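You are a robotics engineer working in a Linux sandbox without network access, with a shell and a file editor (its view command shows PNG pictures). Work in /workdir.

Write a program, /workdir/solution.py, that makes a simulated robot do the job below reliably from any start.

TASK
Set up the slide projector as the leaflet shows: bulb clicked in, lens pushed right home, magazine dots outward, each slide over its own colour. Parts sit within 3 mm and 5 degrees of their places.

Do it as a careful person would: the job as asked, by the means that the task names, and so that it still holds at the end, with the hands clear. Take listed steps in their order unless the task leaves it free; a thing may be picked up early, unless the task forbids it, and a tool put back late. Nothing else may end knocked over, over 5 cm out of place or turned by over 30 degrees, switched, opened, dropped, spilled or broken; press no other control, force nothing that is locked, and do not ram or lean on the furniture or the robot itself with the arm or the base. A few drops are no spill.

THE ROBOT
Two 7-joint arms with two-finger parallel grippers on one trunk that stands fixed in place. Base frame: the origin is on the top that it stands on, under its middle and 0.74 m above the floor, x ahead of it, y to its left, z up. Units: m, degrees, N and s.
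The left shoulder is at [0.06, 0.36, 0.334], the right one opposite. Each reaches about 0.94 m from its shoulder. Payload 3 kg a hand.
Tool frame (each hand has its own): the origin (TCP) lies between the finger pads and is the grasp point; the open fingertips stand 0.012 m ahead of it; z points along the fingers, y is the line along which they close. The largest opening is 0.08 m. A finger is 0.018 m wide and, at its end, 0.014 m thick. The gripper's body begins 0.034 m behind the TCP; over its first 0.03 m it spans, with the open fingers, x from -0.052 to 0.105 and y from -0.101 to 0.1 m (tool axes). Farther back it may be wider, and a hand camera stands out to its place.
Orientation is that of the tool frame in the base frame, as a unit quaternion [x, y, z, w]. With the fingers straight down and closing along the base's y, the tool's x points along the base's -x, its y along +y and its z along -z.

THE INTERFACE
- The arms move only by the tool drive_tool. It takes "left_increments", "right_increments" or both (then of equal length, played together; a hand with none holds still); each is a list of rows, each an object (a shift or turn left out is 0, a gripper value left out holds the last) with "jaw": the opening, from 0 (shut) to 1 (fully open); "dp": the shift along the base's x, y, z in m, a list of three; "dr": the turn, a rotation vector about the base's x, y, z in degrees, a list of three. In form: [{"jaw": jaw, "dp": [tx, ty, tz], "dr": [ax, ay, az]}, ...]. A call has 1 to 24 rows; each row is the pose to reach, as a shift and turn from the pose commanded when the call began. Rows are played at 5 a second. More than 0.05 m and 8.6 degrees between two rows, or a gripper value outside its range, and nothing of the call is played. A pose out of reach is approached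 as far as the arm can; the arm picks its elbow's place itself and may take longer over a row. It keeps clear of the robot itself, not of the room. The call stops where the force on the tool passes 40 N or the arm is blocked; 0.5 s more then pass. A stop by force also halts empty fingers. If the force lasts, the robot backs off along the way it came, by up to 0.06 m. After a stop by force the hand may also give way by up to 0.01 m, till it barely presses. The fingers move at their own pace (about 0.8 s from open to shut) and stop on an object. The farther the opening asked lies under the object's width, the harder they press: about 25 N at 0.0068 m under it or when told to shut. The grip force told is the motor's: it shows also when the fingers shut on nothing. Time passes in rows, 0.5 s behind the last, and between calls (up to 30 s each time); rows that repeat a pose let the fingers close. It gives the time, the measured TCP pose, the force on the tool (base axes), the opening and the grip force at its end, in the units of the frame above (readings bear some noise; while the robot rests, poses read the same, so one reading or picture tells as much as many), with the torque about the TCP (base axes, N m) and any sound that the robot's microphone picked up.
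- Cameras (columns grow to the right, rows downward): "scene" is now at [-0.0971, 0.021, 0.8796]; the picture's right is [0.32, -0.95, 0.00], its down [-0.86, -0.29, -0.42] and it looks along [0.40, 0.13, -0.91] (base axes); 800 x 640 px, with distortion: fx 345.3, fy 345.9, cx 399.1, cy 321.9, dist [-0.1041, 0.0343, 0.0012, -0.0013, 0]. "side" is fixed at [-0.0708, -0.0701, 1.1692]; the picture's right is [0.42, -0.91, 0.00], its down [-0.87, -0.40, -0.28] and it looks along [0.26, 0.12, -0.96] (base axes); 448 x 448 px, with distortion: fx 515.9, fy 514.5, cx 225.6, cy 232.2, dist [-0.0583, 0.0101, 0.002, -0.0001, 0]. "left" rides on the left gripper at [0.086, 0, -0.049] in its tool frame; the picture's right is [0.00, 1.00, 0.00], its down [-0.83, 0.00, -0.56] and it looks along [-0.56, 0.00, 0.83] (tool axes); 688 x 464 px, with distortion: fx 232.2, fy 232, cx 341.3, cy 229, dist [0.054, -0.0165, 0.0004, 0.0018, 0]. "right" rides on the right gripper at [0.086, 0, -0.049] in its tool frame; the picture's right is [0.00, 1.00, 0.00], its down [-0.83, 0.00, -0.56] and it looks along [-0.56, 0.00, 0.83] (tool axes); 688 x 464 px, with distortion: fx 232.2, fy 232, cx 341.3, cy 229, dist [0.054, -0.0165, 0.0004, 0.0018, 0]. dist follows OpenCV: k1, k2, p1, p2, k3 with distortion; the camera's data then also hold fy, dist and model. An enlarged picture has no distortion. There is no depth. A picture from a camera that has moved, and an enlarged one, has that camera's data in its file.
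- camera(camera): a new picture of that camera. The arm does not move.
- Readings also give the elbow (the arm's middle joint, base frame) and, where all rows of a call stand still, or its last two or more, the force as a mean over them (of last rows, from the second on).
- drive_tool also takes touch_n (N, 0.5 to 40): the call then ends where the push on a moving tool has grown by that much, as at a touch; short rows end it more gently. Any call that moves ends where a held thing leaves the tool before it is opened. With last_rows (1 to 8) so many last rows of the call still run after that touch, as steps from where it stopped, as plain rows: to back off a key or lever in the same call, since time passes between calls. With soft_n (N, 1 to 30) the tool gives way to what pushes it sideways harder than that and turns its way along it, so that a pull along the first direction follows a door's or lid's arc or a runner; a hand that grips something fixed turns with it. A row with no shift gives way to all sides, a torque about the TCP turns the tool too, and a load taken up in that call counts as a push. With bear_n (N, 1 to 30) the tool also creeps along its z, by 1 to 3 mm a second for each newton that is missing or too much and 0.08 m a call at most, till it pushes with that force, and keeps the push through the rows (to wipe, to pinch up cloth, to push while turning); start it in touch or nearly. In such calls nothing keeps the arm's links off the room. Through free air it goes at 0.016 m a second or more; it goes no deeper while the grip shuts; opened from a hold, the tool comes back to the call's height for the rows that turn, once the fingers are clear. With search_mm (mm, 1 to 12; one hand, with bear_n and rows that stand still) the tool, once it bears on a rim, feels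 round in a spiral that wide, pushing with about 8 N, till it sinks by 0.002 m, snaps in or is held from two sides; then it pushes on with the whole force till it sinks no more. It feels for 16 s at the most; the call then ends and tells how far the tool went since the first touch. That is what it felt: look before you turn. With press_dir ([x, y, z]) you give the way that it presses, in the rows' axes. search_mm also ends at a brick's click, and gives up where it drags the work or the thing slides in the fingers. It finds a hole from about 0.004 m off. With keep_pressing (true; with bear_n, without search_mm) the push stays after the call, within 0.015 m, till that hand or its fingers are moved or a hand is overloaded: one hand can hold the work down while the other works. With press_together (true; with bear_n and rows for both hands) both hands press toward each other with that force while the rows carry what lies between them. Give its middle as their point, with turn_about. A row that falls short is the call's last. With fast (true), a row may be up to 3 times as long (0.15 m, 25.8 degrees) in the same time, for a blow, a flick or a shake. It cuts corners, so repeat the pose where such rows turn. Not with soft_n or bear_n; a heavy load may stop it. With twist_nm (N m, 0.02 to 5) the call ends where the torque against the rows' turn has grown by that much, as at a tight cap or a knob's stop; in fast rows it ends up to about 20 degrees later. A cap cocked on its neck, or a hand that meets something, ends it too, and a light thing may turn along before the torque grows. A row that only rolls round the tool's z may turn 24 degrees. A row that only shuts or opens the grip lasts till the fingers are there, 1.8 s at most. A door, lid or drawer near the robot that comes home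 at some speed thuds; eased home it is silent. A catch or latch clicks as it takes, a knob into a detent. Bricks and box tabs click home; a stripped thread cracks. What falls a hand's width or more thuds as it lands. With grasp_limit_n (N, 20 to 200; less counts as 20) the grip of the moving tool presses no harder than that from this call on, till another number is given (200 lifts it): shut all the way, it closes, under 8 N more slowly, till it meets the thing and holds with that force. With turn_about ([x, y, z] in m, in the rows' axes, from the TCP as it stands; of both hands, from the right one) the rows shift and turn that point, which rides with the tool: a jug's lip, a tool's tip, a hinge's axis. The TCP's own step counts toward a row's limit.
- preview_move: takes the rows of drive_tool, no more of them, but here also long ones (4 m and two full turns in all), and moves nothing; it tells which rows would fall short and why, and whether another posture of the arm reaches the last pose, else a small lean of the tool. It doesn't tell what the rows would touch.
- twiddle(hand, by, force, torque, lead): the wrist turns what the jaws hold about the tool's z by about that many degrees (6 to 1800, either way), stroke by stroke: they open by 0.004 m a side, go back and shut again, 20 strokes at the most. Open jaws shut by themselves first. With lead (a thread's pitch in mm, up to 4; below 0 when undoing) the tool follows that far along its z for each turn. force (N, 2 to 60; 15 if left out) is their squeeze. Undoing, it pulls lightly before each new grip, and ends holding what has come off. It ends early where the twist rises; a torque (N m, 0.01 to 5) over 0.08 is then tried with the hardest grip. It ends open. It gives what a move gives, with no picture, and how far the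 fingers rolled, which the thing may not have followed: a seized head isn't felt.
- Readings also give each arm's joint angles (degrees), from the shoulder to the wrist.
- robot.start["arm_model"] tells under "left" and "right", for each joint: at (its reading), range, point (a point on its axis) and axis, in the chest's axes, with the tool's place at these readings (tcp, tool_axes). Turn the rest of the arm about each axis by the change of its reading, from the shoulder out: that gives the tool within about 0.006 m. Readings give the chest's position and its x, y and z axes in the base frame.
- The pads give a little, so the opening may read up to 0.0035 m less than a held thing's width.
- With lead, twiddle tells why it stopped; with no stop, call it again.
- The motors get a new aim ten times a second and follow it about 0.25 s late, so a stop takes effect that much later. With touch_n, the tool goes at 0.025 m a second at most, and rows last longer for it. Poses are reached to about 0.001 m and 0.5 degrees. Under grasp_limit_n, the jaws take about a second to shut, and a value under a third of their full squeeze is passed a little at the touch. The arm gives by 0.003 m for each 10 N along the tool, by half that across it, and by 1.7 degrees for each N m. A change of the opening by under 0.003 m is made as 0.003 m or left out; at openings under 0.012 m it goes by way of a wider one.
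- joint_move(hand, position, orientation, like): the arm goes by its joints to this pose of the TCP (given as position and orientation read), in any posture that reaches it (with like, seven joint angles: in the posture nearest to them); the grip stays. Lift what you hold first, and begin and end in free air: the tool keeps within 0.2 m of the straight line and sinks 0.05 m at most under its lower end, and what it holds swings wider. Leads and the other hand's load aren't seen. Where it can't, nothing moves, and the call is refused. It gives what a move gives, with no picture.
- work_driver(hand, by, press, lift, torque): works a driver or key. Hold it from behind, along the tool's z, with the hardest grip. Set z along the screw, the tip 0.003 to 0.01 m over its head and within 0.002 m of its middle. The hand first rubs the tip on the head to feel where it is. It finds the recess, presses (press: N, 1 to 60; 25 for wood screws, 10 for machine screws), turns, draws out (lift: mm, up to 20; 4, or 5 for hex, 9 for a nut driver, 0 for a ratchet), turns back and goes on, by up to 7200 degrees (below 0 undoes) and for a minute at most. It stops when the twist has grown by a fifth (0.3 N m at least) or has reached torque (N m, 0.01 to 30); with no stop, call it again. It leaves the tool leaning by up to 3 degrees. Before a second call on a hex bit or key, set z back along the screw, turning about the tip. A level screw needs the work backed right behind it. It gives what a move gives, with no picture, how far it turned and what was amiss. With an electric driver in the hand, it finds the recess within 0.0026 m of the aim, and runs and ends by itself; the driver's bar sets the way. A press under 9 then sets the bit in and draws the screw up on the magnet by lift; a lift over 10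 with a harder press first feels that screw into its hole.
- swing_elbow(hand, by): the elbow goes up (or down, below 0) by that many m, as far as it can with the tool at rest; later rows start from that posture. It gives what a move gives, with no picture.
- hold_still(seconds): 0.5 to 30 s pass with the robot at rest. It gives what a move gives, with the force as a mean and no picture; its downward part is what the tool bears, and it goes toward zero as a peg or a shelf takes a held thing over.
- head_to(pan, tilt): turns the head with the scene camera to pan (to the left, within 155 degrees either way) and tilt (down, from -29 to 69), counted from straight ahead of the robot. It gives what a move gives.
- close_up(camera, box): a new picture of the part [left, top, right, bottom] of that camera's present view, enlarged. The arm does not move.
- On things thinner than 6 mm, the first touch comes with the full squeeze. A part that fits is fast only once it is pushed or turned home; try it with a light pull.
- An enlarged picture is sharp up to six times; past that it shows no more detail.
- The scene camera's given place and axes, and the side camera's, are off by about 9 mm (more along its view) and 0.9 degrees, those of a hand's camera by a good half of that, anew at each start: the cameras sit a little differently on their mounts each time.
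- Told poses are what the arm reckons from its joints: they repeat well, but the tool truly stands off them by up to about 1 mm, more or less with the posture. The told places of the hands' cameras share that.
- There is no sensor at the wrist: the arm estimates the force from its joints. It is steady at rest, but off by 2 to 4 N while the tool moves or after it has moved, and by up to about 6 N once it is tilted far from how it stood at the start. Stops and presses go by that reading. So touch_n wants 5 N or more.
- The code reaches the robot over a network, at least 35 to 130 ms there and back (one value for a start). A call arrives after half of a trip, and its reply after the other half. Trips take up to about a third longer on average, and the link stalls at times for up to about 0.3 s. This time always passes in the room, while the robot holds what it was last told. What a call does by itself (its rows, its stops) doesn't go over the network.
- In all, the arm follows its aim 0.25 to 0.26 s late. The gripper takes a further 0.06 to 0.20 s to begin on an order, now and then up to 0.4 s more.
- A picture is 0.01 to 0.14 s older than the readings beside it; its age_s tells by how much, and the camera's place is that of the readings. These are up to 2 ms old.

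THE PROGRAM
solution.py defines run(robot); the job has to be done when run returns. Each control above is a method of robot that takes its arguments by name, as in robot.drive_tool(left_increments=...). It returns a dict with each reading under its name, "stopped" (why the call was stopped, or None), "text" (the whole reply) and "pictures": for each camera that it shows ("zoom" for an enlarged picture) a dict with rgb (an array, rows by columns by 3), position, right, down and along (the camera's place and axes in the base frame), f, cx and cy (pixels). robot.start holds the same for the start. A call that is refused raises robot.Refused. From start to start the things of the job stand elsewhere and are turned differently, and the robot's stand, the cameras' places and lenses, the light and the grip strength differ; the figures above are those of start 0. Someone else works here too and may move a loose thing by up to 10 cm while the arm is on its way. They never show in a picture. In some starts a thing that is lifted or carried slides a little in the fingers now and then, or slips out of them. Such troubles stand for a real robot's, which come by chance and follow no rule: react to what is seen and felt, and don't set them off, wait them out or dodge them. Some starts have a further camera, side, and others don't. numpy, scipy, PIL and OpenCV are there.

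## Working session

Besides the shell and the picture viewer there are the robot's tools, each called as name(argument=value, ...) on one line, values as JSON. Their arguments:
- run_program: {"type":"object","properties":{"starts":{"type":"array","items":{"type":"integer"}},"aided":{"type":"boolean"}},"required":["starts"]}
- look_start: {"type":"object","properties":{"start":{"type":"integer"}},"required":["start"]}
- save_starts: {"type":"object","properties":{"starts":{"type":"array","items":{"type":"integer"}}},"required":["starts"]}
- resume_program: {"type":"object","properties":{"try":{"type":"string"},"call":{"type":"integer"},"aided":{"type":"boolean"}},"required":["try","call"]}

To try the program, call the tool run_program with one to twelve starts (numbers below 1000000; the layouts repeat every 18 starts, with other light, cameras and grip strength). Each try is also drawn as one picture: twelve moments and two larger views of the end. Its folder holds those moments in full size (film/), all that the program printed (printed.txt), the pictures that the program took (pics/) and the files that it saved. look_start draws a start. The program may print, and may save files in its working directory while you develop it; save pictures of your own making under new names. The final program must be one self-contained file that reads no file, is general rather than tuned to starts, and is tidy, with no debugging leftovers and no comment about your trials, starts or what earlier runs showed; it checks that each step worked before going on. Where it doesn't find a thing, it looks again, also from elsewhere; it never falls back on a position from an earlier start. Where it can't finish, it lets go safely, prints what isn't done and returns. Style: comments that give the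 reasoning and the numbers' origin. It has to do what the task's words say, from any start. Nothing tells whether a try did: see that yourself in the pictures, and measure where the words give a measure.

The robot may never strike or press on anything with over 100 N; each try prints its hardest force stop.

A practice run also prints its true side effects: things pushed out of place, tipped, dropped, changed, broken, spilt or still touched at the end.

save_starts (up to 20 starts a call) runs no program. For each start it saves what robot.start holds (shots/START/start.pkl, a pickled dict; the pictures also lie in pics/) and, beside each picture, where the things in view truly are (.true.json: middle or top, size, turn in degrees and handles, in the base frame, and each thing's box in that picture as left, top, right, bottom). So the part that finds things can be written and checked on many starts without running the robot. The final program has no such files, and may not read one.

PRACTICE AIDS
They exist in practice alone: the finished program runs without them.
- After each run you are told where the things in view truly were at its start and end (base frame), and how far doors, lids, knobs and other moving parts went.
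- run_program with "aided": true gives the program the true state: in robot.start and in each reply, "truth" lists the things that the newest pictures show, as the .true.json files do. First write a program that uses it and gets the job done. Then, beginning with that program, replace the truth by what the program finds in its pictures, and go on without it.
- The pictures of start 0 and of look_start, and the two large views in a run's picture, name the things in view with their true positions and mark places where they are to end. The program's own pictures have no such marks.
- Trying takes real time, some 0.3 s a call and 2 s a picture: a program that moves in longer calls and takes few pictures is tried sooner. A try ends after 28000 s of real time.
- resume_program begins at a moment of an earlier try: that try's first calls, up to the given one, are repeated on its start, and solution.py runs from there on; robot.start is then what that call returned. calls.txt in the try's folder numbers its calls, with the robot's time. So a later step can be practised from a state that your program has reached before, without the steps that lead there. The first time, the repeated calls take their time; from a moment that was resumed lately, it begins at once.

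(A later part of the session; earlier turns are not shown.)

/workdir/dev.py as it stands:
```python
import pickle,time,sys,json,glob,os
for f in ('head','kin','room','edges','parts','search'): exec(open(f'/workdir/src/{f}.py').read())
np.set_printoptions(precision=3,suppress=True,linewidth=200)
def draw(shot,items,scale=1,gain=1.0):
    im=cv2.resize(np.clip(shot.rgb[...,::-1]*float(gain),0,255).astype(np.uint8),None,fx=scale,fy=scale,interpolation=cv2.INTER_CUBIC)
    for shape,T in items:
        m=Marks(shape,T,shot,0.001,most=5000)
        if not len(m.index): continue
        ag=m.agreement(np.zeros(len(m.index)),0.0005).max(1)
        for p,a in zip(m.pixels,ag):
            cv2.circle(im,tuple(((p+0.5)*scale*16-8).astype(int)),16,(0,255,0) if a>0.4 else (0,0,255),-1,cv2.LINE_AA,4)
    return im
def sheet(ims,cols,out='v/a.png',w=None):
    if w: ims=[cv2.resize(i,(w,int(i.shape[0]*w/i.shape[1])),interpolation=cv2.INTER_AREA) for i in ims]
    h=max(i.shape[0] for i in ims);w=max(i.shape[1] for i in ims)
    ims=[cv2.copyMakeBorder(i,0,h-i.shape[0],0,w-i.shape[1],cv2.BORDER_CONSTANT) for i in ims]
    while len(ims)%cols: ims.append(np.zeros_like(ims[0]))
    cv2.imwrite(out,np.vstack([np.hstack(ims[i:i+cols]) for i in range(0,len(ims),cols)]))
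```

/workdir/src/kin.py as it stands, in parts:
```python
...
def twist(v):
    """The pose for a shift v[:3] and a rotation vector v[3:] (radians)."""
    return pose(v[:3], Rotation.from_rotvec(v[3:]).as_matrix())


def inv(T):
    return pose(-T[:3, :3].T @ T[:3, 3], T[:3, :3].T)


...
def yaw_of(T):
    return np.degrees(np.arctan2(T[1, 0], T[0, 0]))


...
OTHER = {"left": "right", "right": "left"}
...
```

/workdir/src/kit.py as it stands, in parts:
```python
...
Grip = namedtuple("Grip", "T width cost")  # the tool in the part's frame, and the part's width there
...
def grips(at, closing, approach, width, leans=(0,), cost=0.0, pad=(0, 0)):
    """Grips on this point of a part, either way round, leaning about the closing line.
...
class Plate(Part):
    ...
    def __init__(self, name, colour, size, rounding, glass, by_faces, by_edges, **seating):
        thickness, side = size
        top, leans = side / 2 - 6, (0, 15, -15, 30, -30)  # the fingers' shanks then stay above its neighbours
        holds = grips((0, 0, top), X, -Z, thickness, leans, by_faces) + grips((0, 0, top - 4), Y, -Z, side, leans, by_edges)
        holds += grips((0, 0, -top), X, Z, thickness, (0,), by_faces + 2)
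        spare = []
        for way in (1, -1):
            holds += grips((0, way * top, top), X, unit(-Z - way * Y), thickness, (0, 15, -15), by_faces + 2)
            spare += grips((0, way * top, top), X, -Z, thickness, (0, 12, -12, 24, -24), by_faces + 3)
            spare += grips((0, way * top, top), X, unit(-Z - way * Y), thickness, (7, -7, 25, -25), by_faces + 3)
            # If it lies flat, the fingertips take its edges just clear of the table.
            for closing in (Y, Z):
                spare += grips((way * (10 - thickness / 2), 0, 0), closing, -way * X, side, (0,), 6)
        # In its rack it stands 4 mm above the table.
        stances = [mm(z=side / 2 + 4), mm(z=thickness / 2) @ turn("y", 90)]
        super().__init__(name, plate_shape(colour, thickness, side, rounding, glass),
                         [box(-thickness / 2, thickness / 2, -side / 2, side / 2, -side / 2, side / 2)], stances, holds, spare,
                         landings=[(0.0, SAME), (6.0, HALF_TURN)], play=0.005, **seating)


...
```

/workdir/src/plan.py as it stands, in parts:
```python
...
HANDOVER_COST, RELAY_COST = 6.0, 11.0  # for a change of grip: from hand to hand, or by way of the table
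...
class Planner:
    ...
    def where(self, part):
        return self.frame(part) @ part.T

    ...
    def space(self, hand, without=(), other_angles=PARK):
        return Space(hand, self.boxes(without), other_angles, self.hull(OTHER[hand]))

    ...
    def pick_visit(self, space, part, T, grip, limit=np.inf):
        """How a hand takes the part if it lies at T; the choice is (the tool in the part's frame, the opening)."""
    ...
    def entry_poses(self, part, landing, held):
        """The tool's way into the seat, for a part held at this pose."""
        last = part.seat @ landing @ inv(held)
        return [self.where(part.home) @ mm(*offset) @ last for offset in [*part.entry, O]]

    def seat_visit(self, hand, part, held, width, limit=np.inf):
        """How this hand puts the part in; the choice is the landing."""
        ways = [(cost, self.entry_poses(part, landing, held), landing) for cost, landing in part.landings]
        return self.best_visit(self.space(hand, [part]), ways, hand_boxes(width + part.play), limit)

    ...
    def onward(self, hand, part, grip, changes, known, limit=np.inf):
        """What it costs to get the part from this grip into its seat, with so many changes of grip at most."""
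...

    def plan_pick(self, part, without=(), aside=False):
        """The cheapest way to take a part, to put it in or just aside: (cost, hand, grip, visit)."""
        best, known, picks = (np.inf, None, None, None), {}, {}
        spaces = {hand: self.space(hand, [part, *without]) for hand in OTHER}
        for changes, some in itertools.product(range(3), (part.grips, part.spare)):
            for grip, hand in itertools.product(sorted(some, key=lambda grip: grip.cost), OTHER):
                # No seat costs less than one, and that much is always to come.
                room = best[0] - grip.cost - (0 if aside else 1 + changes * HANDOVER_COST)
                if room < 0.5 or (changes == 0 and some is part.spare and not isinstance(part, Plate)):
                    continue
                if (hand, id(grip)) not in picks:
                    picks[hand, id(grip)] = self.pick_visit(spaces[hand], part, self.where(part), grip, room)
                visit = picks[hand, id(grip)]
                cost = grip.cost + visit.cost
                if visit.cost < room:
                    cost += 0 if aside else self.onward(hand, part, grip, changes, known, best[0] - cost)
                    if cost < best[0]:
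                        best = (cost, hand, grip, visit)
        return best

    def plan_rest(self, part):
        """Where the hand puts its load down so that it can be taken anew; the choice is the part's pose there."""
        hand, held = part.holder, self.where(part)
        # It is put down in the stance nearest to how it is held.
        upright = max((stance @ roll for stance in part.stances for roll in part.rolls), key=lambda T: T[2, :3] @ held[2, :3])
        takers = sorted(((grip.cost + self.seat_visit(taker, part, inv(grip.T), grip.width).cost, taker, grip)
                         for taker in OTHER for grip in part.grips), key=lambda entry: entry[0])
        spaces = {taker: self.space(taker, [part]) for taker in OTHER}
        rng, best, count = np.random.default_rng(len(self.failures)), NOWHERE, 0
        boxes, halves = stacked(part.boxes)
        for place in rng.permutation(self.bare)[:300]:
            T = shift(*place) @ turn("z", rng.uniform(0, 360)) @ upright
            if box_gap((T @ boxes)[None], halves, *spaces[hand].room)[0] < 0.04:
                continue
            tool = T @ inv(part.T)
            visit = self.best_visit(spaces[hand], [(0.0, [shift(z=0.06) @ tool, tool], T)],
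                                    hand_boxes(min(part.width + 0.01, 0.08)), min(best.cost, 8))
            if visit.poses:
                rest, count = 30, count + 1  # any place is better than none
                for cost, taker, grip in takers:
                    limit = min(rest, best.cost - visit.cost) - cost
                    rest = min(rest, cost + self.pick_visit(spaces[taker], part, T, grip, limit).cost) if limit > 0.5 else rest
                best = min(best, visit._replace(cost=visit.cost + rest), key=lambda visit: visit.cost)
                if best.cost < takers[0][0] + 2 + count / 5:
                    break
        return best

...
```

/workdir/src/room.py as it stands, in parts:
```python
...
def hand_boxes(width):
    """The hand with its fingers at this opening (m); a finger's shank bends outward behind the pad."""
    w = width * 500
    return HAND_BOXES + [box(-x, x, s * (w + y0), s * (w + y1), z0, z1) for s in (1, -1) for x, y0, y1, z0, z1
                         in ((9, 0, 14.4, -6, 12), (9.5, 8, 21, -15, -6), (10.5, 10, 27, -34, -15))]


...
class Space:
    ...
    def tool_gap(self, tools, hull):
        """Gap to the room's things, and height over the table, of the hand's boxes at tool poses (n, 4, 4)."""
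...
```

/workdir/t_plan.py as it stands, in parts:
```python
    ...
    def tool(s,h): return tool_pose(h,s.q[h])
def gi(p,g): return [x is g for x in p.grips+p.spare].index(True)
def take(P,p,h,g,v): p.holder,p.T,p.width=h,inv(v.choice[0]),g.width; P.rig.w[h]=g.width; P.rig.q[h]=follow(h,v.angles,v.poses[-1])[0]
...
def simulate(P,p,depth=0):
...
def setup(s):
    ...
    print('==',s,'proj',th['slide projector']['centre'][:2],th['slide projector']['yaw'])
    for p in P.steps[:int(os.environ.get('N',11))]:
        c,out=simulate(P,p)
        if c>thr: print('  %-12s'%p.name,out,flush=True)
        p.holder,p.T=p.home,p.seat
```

```bash
cd /workdir && python3 - <<'E'
s=open('/workdir/src/plan.py').read()
a=s.index("    def plan_pick("); b=s.index("    def plan_rest(")
s=s[:a]+'''    def odd_grips(self, space, part):
        """Spare grips on a round part, moved at random to where there is more room.

        They may be askew by 10 degrees, since the closing fingers turn the part straight.
        """
        T, rng, found = self.where(part), np.random.default_rng(len(self.failures)), []
        for grip in part.spare if len(part.rolls) > 1 else ():
            hull = hand_boxes(min(grip.width + 0.007, 0.08))
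            holds = np.array([roll @ grip.T for roll in part.rolls])
            gaps = np.minimum(*space.tool_gap(T @ holds, hull))
            for hold in holds[np.argsort(-gaps)[:2]] if gaps.max() > -0.008 else ():
                errors = rng.uniform(-1, 1, (60, 6)) * [0.002, 0, 0.002, *np.radians([6, 6, 10])]
                tries = hold @ np.array([twist(error) for error in errors])
                gaps = np.minimum(*space.tool_gap(T @ tries, hull))
                found.append((gaps.max(), Grip(tries[np.argmax(gaps)], grip.width, grip.cost + 1)))
        return [grip for gap, grip in sorted(found, key=lambda entry: -entry[0])[:24] if gap > 0.001]

    def plan_pick(self, part, without=(), aside=False):
        """The cheapest way to take a part, to put it in or just aside: (cost, hand, grip, visit)."""
        best, known, picks = (np.inf, None, None, None), {}, {}
        spaces = {hand: self.space(hand, [part, *without]) for hand in OTHER}
        rounds = [(0, part.grips), (0, part.spare), (1, part.grips), (1, part.spare), (2, part.grips), (2, part.spare), (1, None)]
        for changes, some in rounds:
            if some is None:
                some = self.odd_grips(spaces["left"], part) if best[0] > RELAY_COST + 7 else []
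            for grip, hand in itertools.product(sorted(some, key=lambda grip: grip.cost), OTHER):
                # No seat costs less than one, and that much is always to come.
                rest = 1 + changes * HANDOVER_COST if isinstance(part, Plate) else (
                    RELAY_COST if changes else 1 if some is part.grips else np.inf)
                room = best[0] - grip.cost - rest * (not aside)
                if not room > 0.5:
                    continue
                if (hand, id(grip)) not in picks:
                    picks[hand, id(grip)] = self.pick_visit(spaces[hand], part, self.where(part), grip, room)
                visit = picks[hand, id(grip)]
                cost = grip.cost + visit.cost
                if visit.cost < room:
                    cost += 0 if aside else self.onward(hand, part, grip, changes, known, best[0] - cost)
                    if cost < best[0]:
                        best = (cost, hand, grip, visit)
        return best

'''+s[b:]
s=s.replace("room = best[0] - grip.cost - rest * (not aside)","room = best[0] - grip.cost - (0 if aside else rest)")
open('/workdir/src/plan.py','w').write(s)
s=open('/workdir/t_plan.py').read()
s=s.replace("return [x is g for x in p.grips+p.spare].index(True)","return ([x is g for x in p.grips+p.spare]+[True]).index(True)")
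s=s.replace("""    for p in P.steps[:int(os.environ.get('N',11))]:
        c,out=simulate(P,p)
""","""    todo=P.steps[:int(os.environ.get('N',11))]
    while todo:
        p=todo[0]
        if P.steps.index(p)<int(os.environ.get('FROM',0)): todo.remove(p); p.holder,p.T=p.home,p.seat; continue
        if 'slide' in p.name:
            cs=[]
            for q in todo:
                cs.append(P.plan_pick(q)[0])
                if cs[-1]<10: break
            p=todo[int(np.argmin(cs))]
        todo.remove(p)
        c,out=simulate(P,p)
""")
open('/workdir/t_plan.py','w').write(s)
E
export OMP_NUM_THREADS=1; N=1 python3 t_plan.py 1 13 15 11 14; (FROM=6 THR=11 python3 t_plan.py 0 1 2 3 4 5 6 7 8 > o1.txt 2>&1 & FROM=6 THR=11 python3 t_plan.py 9 10 11 12 13 14 15 16 17 >o2.txt 2>&1; wait); cat o1.txt o2.txt
```

```text
== 1 proj [0.288, 0.007] -74.0
  bulb         right g86s w25 pick 2.7 tot 17.7 (2.3s) => rest [ 0.64 -0.55] c 6.4 (4.9s) right g6 w28 pick 1.5 tot 5.4 (0.9s) seat 2.6
== 13 proj [0.258, -0.123] 89.0
  bulb         right g86s w57 pick 5.5 tot 20.5 (2.3s) => rest [ 0.64 -0.58] c 9.1 (3.5s) right g6 w28 pick 1.5 tot 5.7 (0.7s) seat 3.5
== 15 proj [0.304, 0.12] 100.0
  bulb         left  g86s w57 pick 4.1 tot 19.1 (2.3s) => rest [0.58 0.41] c 6.3 (5.1s) left  g6 w28 pick 2.7 tot 5.2 (0.8s) seat 1.5
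== 11 proj [0.317, 0.22] -101.0
  bulb         left  g86s w28 pick 5.0 tot 20.6 (4.8s) => rest [ 0.43 -0.16] c 8.4 (3.8s) left  g6 w28 pick 2.0 tot 5.3 (1.0s) seat 2.9
== 14 proj [0.287, 0.065] 178.0
  bulb         right g74s w25 pick 5.1 tot 19.4 (1.7s) => rest [ 0.55 -0.58] c 7.7 (5.4s) right g14 w28 pick 1.3 tot 5.5 (0.6s) seat 2.4
== 0 proj [0.215, 0.152] -6.0
  blue slide   left  g56s w3 pick 2.7 tot 15.8 (3.6s) seat 10.0
  red slide    left  g57s w3 pick 4.2 tot 14.8 (3.4s) seat 7.2
== 1 proj [0.288, 0.007] -74.0
  red slide    left  g40s w3 pick 2.4 tot 12.0 (2.0s) seat 6.3
== 2 proj [0.271, 0.219] -100.0
  green slide  right g36s w3 pick 5.1 tot 12.1 (3.3s) seat 3.6
  red slide    right g40s w3 pick 9.0 tot 16.2 (3.5s) seat 3.9
  blue slide   right g5 w3 pick 12.4 tot 16.9 (3.8s) seat 5.3
== 3 proj [0.331, 0.11] -107.0
  green slide  left  g10 w50 pick 1.1 tot 11.4 (3.2s) seat 4.0
  red slide    left  g40s w3 pick 4.2 tot 13.0 (3.3s) seat 5.6
  blue slide   left  g10 w50 pick 1.2 tot 16.6 (1.5s) seat 9.3
== 4 proj [0.2, 0.019] 10.0
  white slide  left  g11 w50 pick 1.4 tot 26.2 (0.8s) -> g20 c 23.3 give 7.8 take 5.2 (0.3s) -> g5 c 14.9 give 7.5 take 5.6 (0.3s) seat 4.4
== 5 proj [0.253, -0.03] 4.0
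== 6 proj [0.309, -0.217] -93.0
  red slide    right g40s w3 pick 9.2 tot 20.3 (2.9s) seat 8.1
  blue slide   right g11 w50 pick 3.5 tot 25.8 (2.1s) seat 16.0
  yellow slide right g25 w3 pick 3.2 tot 42.9 (1.3s) -> g20 c 38.9 give 5.5 take 3.5 (0.3s) -> g11 c 34.5 give 8.8 take 3.9 (0.2s) seat 17.0
  green slide  BLOCKED 2.0s NO PICK
== 7 proj [0.233, 0.094] -25.0
  blue slide   left  g34s w3 pick 2.9 tot 12.9 (2.1s) seat 6.7
  red slide    left  g5 w3 pick 4.6 tot 14.7 (1.8s) seat 10.9
== 8 proj [0.287, 0.183] -8.0
== 9 proj [0.354, 0.034] -167.0
  red slide    left  g0 w3 pick 2.1 tot 11.7 (1.4s) seat 9.5 FLIP
== 10 proj [0.293, 0.167] -100.0
  blue slide   right g40s w3 pick 7.7 tot 14.7 (4.2s) seat 3.9
== 11 proj [0.317, 0.22] -101.0
== 12 proj [0.265, 0.019] -179.0
  blue slide   right g50s w3 pick 0.7 tot 15.1 (0.7s) seat 10.8 FLIP
== 13 proj [0.258, -0.123] 89.0
  blue slide   right g11 w50 pick 3.1 tot 16.0 (2.2s) seat 6.5
  red slide    right g42s w3 pick 2.3 tot 16.0 (1.7s) seat 10.2 FLIP
== 14 proj [0.287, 0.065] 178.0
  green slide  left  g12 w50 pick 1.3 tot 14.0 (1.1s) seat 6.5
  blue slide   right g50s w3 pick 4.5 tot 20.1 (0.3s) seat 12.3 FLIP
  red slide    right g50s w3 pick 1.8 tot 19.4 (0.5s) seat 14.2 FLIP
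== 15 proj [0.304, 0.12] 100.0
== 16 proj [0.301, 0.177] -88.0
  blue slide   right g40s w3 pick 8.2 tot 15.1 (2.8s) seat 3.7
  white slide  right g15 w50 pick 1.3 tot 25.2 (0.4s) -> g20 c 21.2 give 7.6 take 4.0 (0.2s) -> g5 c 14.7 give 8.7 take 4.1 (0.2s) seat 4.7
== 17 proj [0.3, 0.009] 175.0
  blue slide   right g50s w3 pick 0.9 tot 15.0 (0.6s) seat 10.6 FLIP
```

```bash
cd /workdir && python3 - <<'E'
s=open('/workdir/src/kit.py').read()
a=s.index("            holds += grips((0, way * top, top), X, unit"); b=s.index("            # If it lies flat")
s=s[:a]+"""            for slant in np.radians((-12, 0, 12, 24, 36, 48, 60, 72)):
                holds += grips((0, way * top, top), X, -np.cos(slant) * Z - np.sin(slant) * way * Y, thickness, (0,), by_faces + 2)
"""+s[b:]
open('/workdir/src/kit.py','w').write(s)
E
export OMP_NUM_THREADS=1; (FROM=6 THR=11 python3 t_plan.py 0 1 2 3 4 6 7 8 > o1.txt 2>&1 & FROM=6 THR=11 python3 t_plan.py 9 10 12 13 14 16 17 >o2.txt 2>&1; wait); cat o1.txt o2.txt
```

```text
== 0 proj [0.215, 0.152] -6.0
  blue slide   left  g40 w3 pick 2.7 tot 14.8 (3.3s) seat 10.0
  red slide    left  g42 w3 pick 4.2 tot 13.7 (2.3s) seat 7.2
== 1 proj [0.288, 0.007] -74.0
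== 2 proj [0.271, 0.219] -100.0
  green slide  right g26 w3 pick 5.1 tot 11.0 (2.3s) seat 3.6
  red slide    right g27 w3 pick 9.0 tot 15.1 (3.7s) seat 3.9
  blue slide   right g5 w3 pick 12.4 tot 16.9 (3.6s) seat 5.3
== 3 proj [0.331, 0.11] -107.0
  green slide  left  g10 w50 pick 1.1 tot 11.4 (2.7s) seat 4.0
  red slide    left  g27 w3 pick 4.2 tot 11.9 (2.9s) seat 5.6
  blue slide   left  g10 w50 pick 1.2 tot 16.6 (1.3s) seat 9.3
== 4 proj [0.2, 0.019] 10.0
  white slide  left  g11 w50 pick 1.4 tot 26.2 (1.1s) -> g20 c 23.3 give 7.8 take 5.2 (0.7s) -> g52 c 11.1 give 3.8 take 2.2 (0.9s) seat 4.3
== 6 proj [0.309, -0.217] -93.0
  green slide  right g37 w3 pick 4.8 tot 17.3 (2.6s) -> g43 c 9.9 give 3.4 take 4.1 (0.2s) seat 2.0
  blue slide   right g37 w3 pick 2.8 tot 17.6 (3.2s) -> g43 c 12.3 give 3.4 take 4.1 (0.3s) seat 4.3
  red slide    right g37 w3 pick 1.4 tot 16.4 (2.5s) -> g45 c 11.8 give 3.3 take 1.6 (0.3s) seat 6.0
  yellow slide right g33 w3 pick 1.8 tot 41.6 (2.0s) -> g20 c 38.2 give 4.9 take 3.3 (1.1s) -> g11 c 34.5 give 8.8 take 3.9 (0.8s) seat 17.0
== 7 proj [0.233, 0.094] -25.0
  blue slide   left  g24 w3 pick 2.9 tot 11.9 (0.8s) seat 6.7
  red slide    left  g5 w3 pick 4.6 tot 14.7 (1.5s) seat 10.9
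== 8 proj [0.287, 0.183] -8.0
== 9 proj [0.354, 0.034] -167.0
  red slide    left  g0 w3 pick 2.1 tot 11.7 (1.3s) seat 9.5 FLIP
== 10 proj [0.293, 0.167] -100.0
  blue slide   right g27 w3 pick 7.7 tot 13.6 (3.6s) seat 3.9
== 12 proj [0.265, 0.019] -179.0
  blue slide   right g37 w3 pick 0.8 tot 13.9 (1.0s) seat 11.0 FLIP
== 13 proj [0.258, -0.123] 89.0
  blue slide   right g29 w3 pick 3.9 tot 15.7 (3.0s) seat 9.8 FLIP
  red slide    right g29 w3 pick 2.3 tot 14.6 (2.5s) seat 10.2 FLIP
== 14 proj [0.287, 0.065] 178.0
  green slide  left  g12 w50 pick 1.3 tot 14.0 (1.0s) seat 6.5
  blue slide   right g37 w3 pick 3.8 tot 18.9 (0.3s) seat 13.1 FLIP
  red slide    right g37 w3 pick 1.6 tot 19.1 (0.5s) -> g43 c 14.8 give 3.2 take 4.1 (0.2s) seat 7.3
== 16 proj [0.301, 0.177] -88.0
  blue slide   right g27 w3 pick 8.2 tot 14.0 (3.5s) seat 3.7
  white slide  right g15 w50 pick 1.3 tot 25.2 (1.4s) -> g20 c 21.2 give 7.6 take 4.0 (0.6s) -> g5 c 14.7 give 8.7 take 4.1 (1.1s) seat 4.7
== 17 proj [0.3, 0.009] 175.0
  blue slide   right g37 w3 pick 1.0 tot 13.7 (0.5s) seat 10.7 FLIP
```

```bash
cd /workdir && cat > t24.py <<'E'
from t_plan import *
s=int(sys.argv[1]); name=sys.argv[2]
P,th=setup(s)
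for p in P.steps:
    if p.name==name and 'slide' not in name: break
    if p.name!=name: p.holder,p.T=p.home,p.seat
p=P.kit[name]
print('at',p.T[:3,3],yaw_of(p.T),'seat',(P.where(p.home)@p.seat)[:3,3],yaw_of(P.where(p.home)))
for i,g in enumerate(p.grips):
    out=[]
    for h in OTHER:
        sp=P.space(h,[p]); tools=np.array([p.T@r@g.T for r in p.rolls])
        gap,low=sp.tool_gap(tools,hand_boxes(g.width+0.007)); gp=np.minimum(gap,low).max()
        tools=np.array([P.entry_poses(p,l,inv(g.T))[-1] for _,l in p.landings]); gs=sp.tool_gap(tools,hand_boxes(g.width+p.play))[0].max()
        out+=[P.pick_visit(sp,p,p.T,g).cost,P.seat_visit(h,p,inv(g.T),g.width).cost]
    if min(out)<99: print(i,'w%.0f'%(g.width*1000),(g.T[:3,3]*1000).round(),g.T[:3,2].round(2),'cam',g.T[:3,0].round(1),'gaps %.0f %.0f'%(gp*1000,gs*1000),'L %.1f %.1f R %.1f %.1f'%tuple(out))
E
OMP_NUM_THREADS=1 python3 t24.py 6 "yellow slide"
```

```text
at [ 0.265 -0.448  0.029] -85.0 seat [ 0.254 -0.236  0.079] -92.99999999999999
0 w3 [ 0.  0. 22.] [ 0.  0. -1.] cam [0. 1. 0.] gaps 19 2 L inf 4.6 R 13.9 inf
4 w3 [ 0.  1. 22.] [ 0.   -0.5  -0.87] cam [ 0.   0.9 -0.5] gaps 14 -3 L inf inf R 4.8 inf
5 w3 [ 0.  0. 22.] [ 0.  0. -1.] cam [ 0. -1.  0.] gaps 19 2 L inf 4.8 R 12.8 inf
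8 w3 [ 0.  1. 22.] [ 0.   -0.5  -0.87] cam [ 0.  -0.9  0.5] gaps 14 -3 L inf inf R 4.2 inf
10 w50 [ 0.  0. 18.] [ 0.  0. -1.] cam [-1.  0.  0.] gaps 15 3 L inf 3.1 R 15.1 inf
11 w50 [ 1.  0. 18.] [-0.26  0.   -0.97] cam [-1.   0.   0.3] gaps 13 5 L inf 2.4 R inf 17.6
12 w50 [-1.  0. 18.] [ 0.26  0.   -0.97] cam [-1.   0.  -0.3] gaps 5 5 L inf 9.2 R inf inf
13 w50 [ 1.  0. 18.] [-0.5   0.   -0.87] cam [-0.9  0.   0.5] gaps 12 -1 L inf inf R 7.0 inf
15 w50 [ 0.  0. 18.] [ 0.  0. -1.] cam [1. 0. 0.] gaps 15 3 L inf 3.9 R 17.2 inf
16 w50 [-1.  0. 18.] [ 0.26  0.   -0.97] cam [1.  0.  0.3] gaps 5 5 L inf 8.4 R inf 23.6
17 w50 [ 1.  0. 18.] [-0.26  0.   -0.97] cam [ 1.   0.  -0.3] gaps 13 5 L inf 3.2 R inf inf
19 w50 [ 1.  0. 18.] [-0.5   0.   -0.87] cam [ 0.9  0.  -0.5] gaps 9 -1 L inf inf R 7.8 inf
24 w3 [ 0. 19. 22.] [ 0.  0. -1.] cam [0. 1. 0.] gaps 19 2 L inf 4.6 R 13.7 inf
25 w3 [ 0. 19. 22.] [ 0.  0. -1.] cam [ 0. -1.  0.] gaps 19 2 L inf 5.3 R 13.6 inf
26 w3 [ 0. 20. 22.] [ 0.   -0.21 -0.98] cam [ 0.   1.  -0.2] gaps 14 2 L inf 10.6 R inf inf
27 w3 [ 0. 20. 22.] [ 0.   -0.21 -0.98] cam [ 0.  -1.   0.2] gaps 14 2 L inf 5.4 R inf inf
28 w3 [ 0. 20. 22.] [ 0.   -0.41 -0.91] cam [ 0.   0.9 -0.4] gaps 12 1 L inf inf R 8.5 inf
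29 w3 [ 0. 20. 22.] [ 0.   -0.41 -0.91] cam [ 0.  -0.9  0.4] gaps 12 1 L inf inf R 7.0 inf
30 w3 [ 0. 21. 21.] [ 0.   -0.59 -0.81] cam [ 0.   0.8 -0.6] gaps 10 -23 L inf inf R 3.1 inf
31 w3 [ 0. 21. 21.] [ 0.   -0.59 -0.81] cam [ 0.  -0.8  0.6] gaps 10 -23 L inf inf R 2.4 inf
33 w3 [ 0. 21. 21.] [ 0.   -0.74 -0.67] cam [ 0.  -0.7  0.7] gaps 6 -31 L inf inf R 1.8 inf
40 w3 [  0. -19.  22.] [ 0.  0. -1.] cam [0. 1. 0.] gaps 19 2 L inf 4.4 R inf inf
41 w3 [  0. -19.  22.] [ 0.  0. -1.] cam [ 0. -1.  0.] gaps 19 2 L inf 5.2 R inf inf
42 w3 [  0. -20.  22.] [ 0.    0.21 -0.98] cam [0.  1.  0.2] gaps 17 2 L inf 4.1 R inf inf
43 w3 [  0. -20.  22.] [ 0.    0.21 -0.98] cam [ 0.  -1.  -0.2] gaps 17 2 L inf 4.6 R inf inf
```

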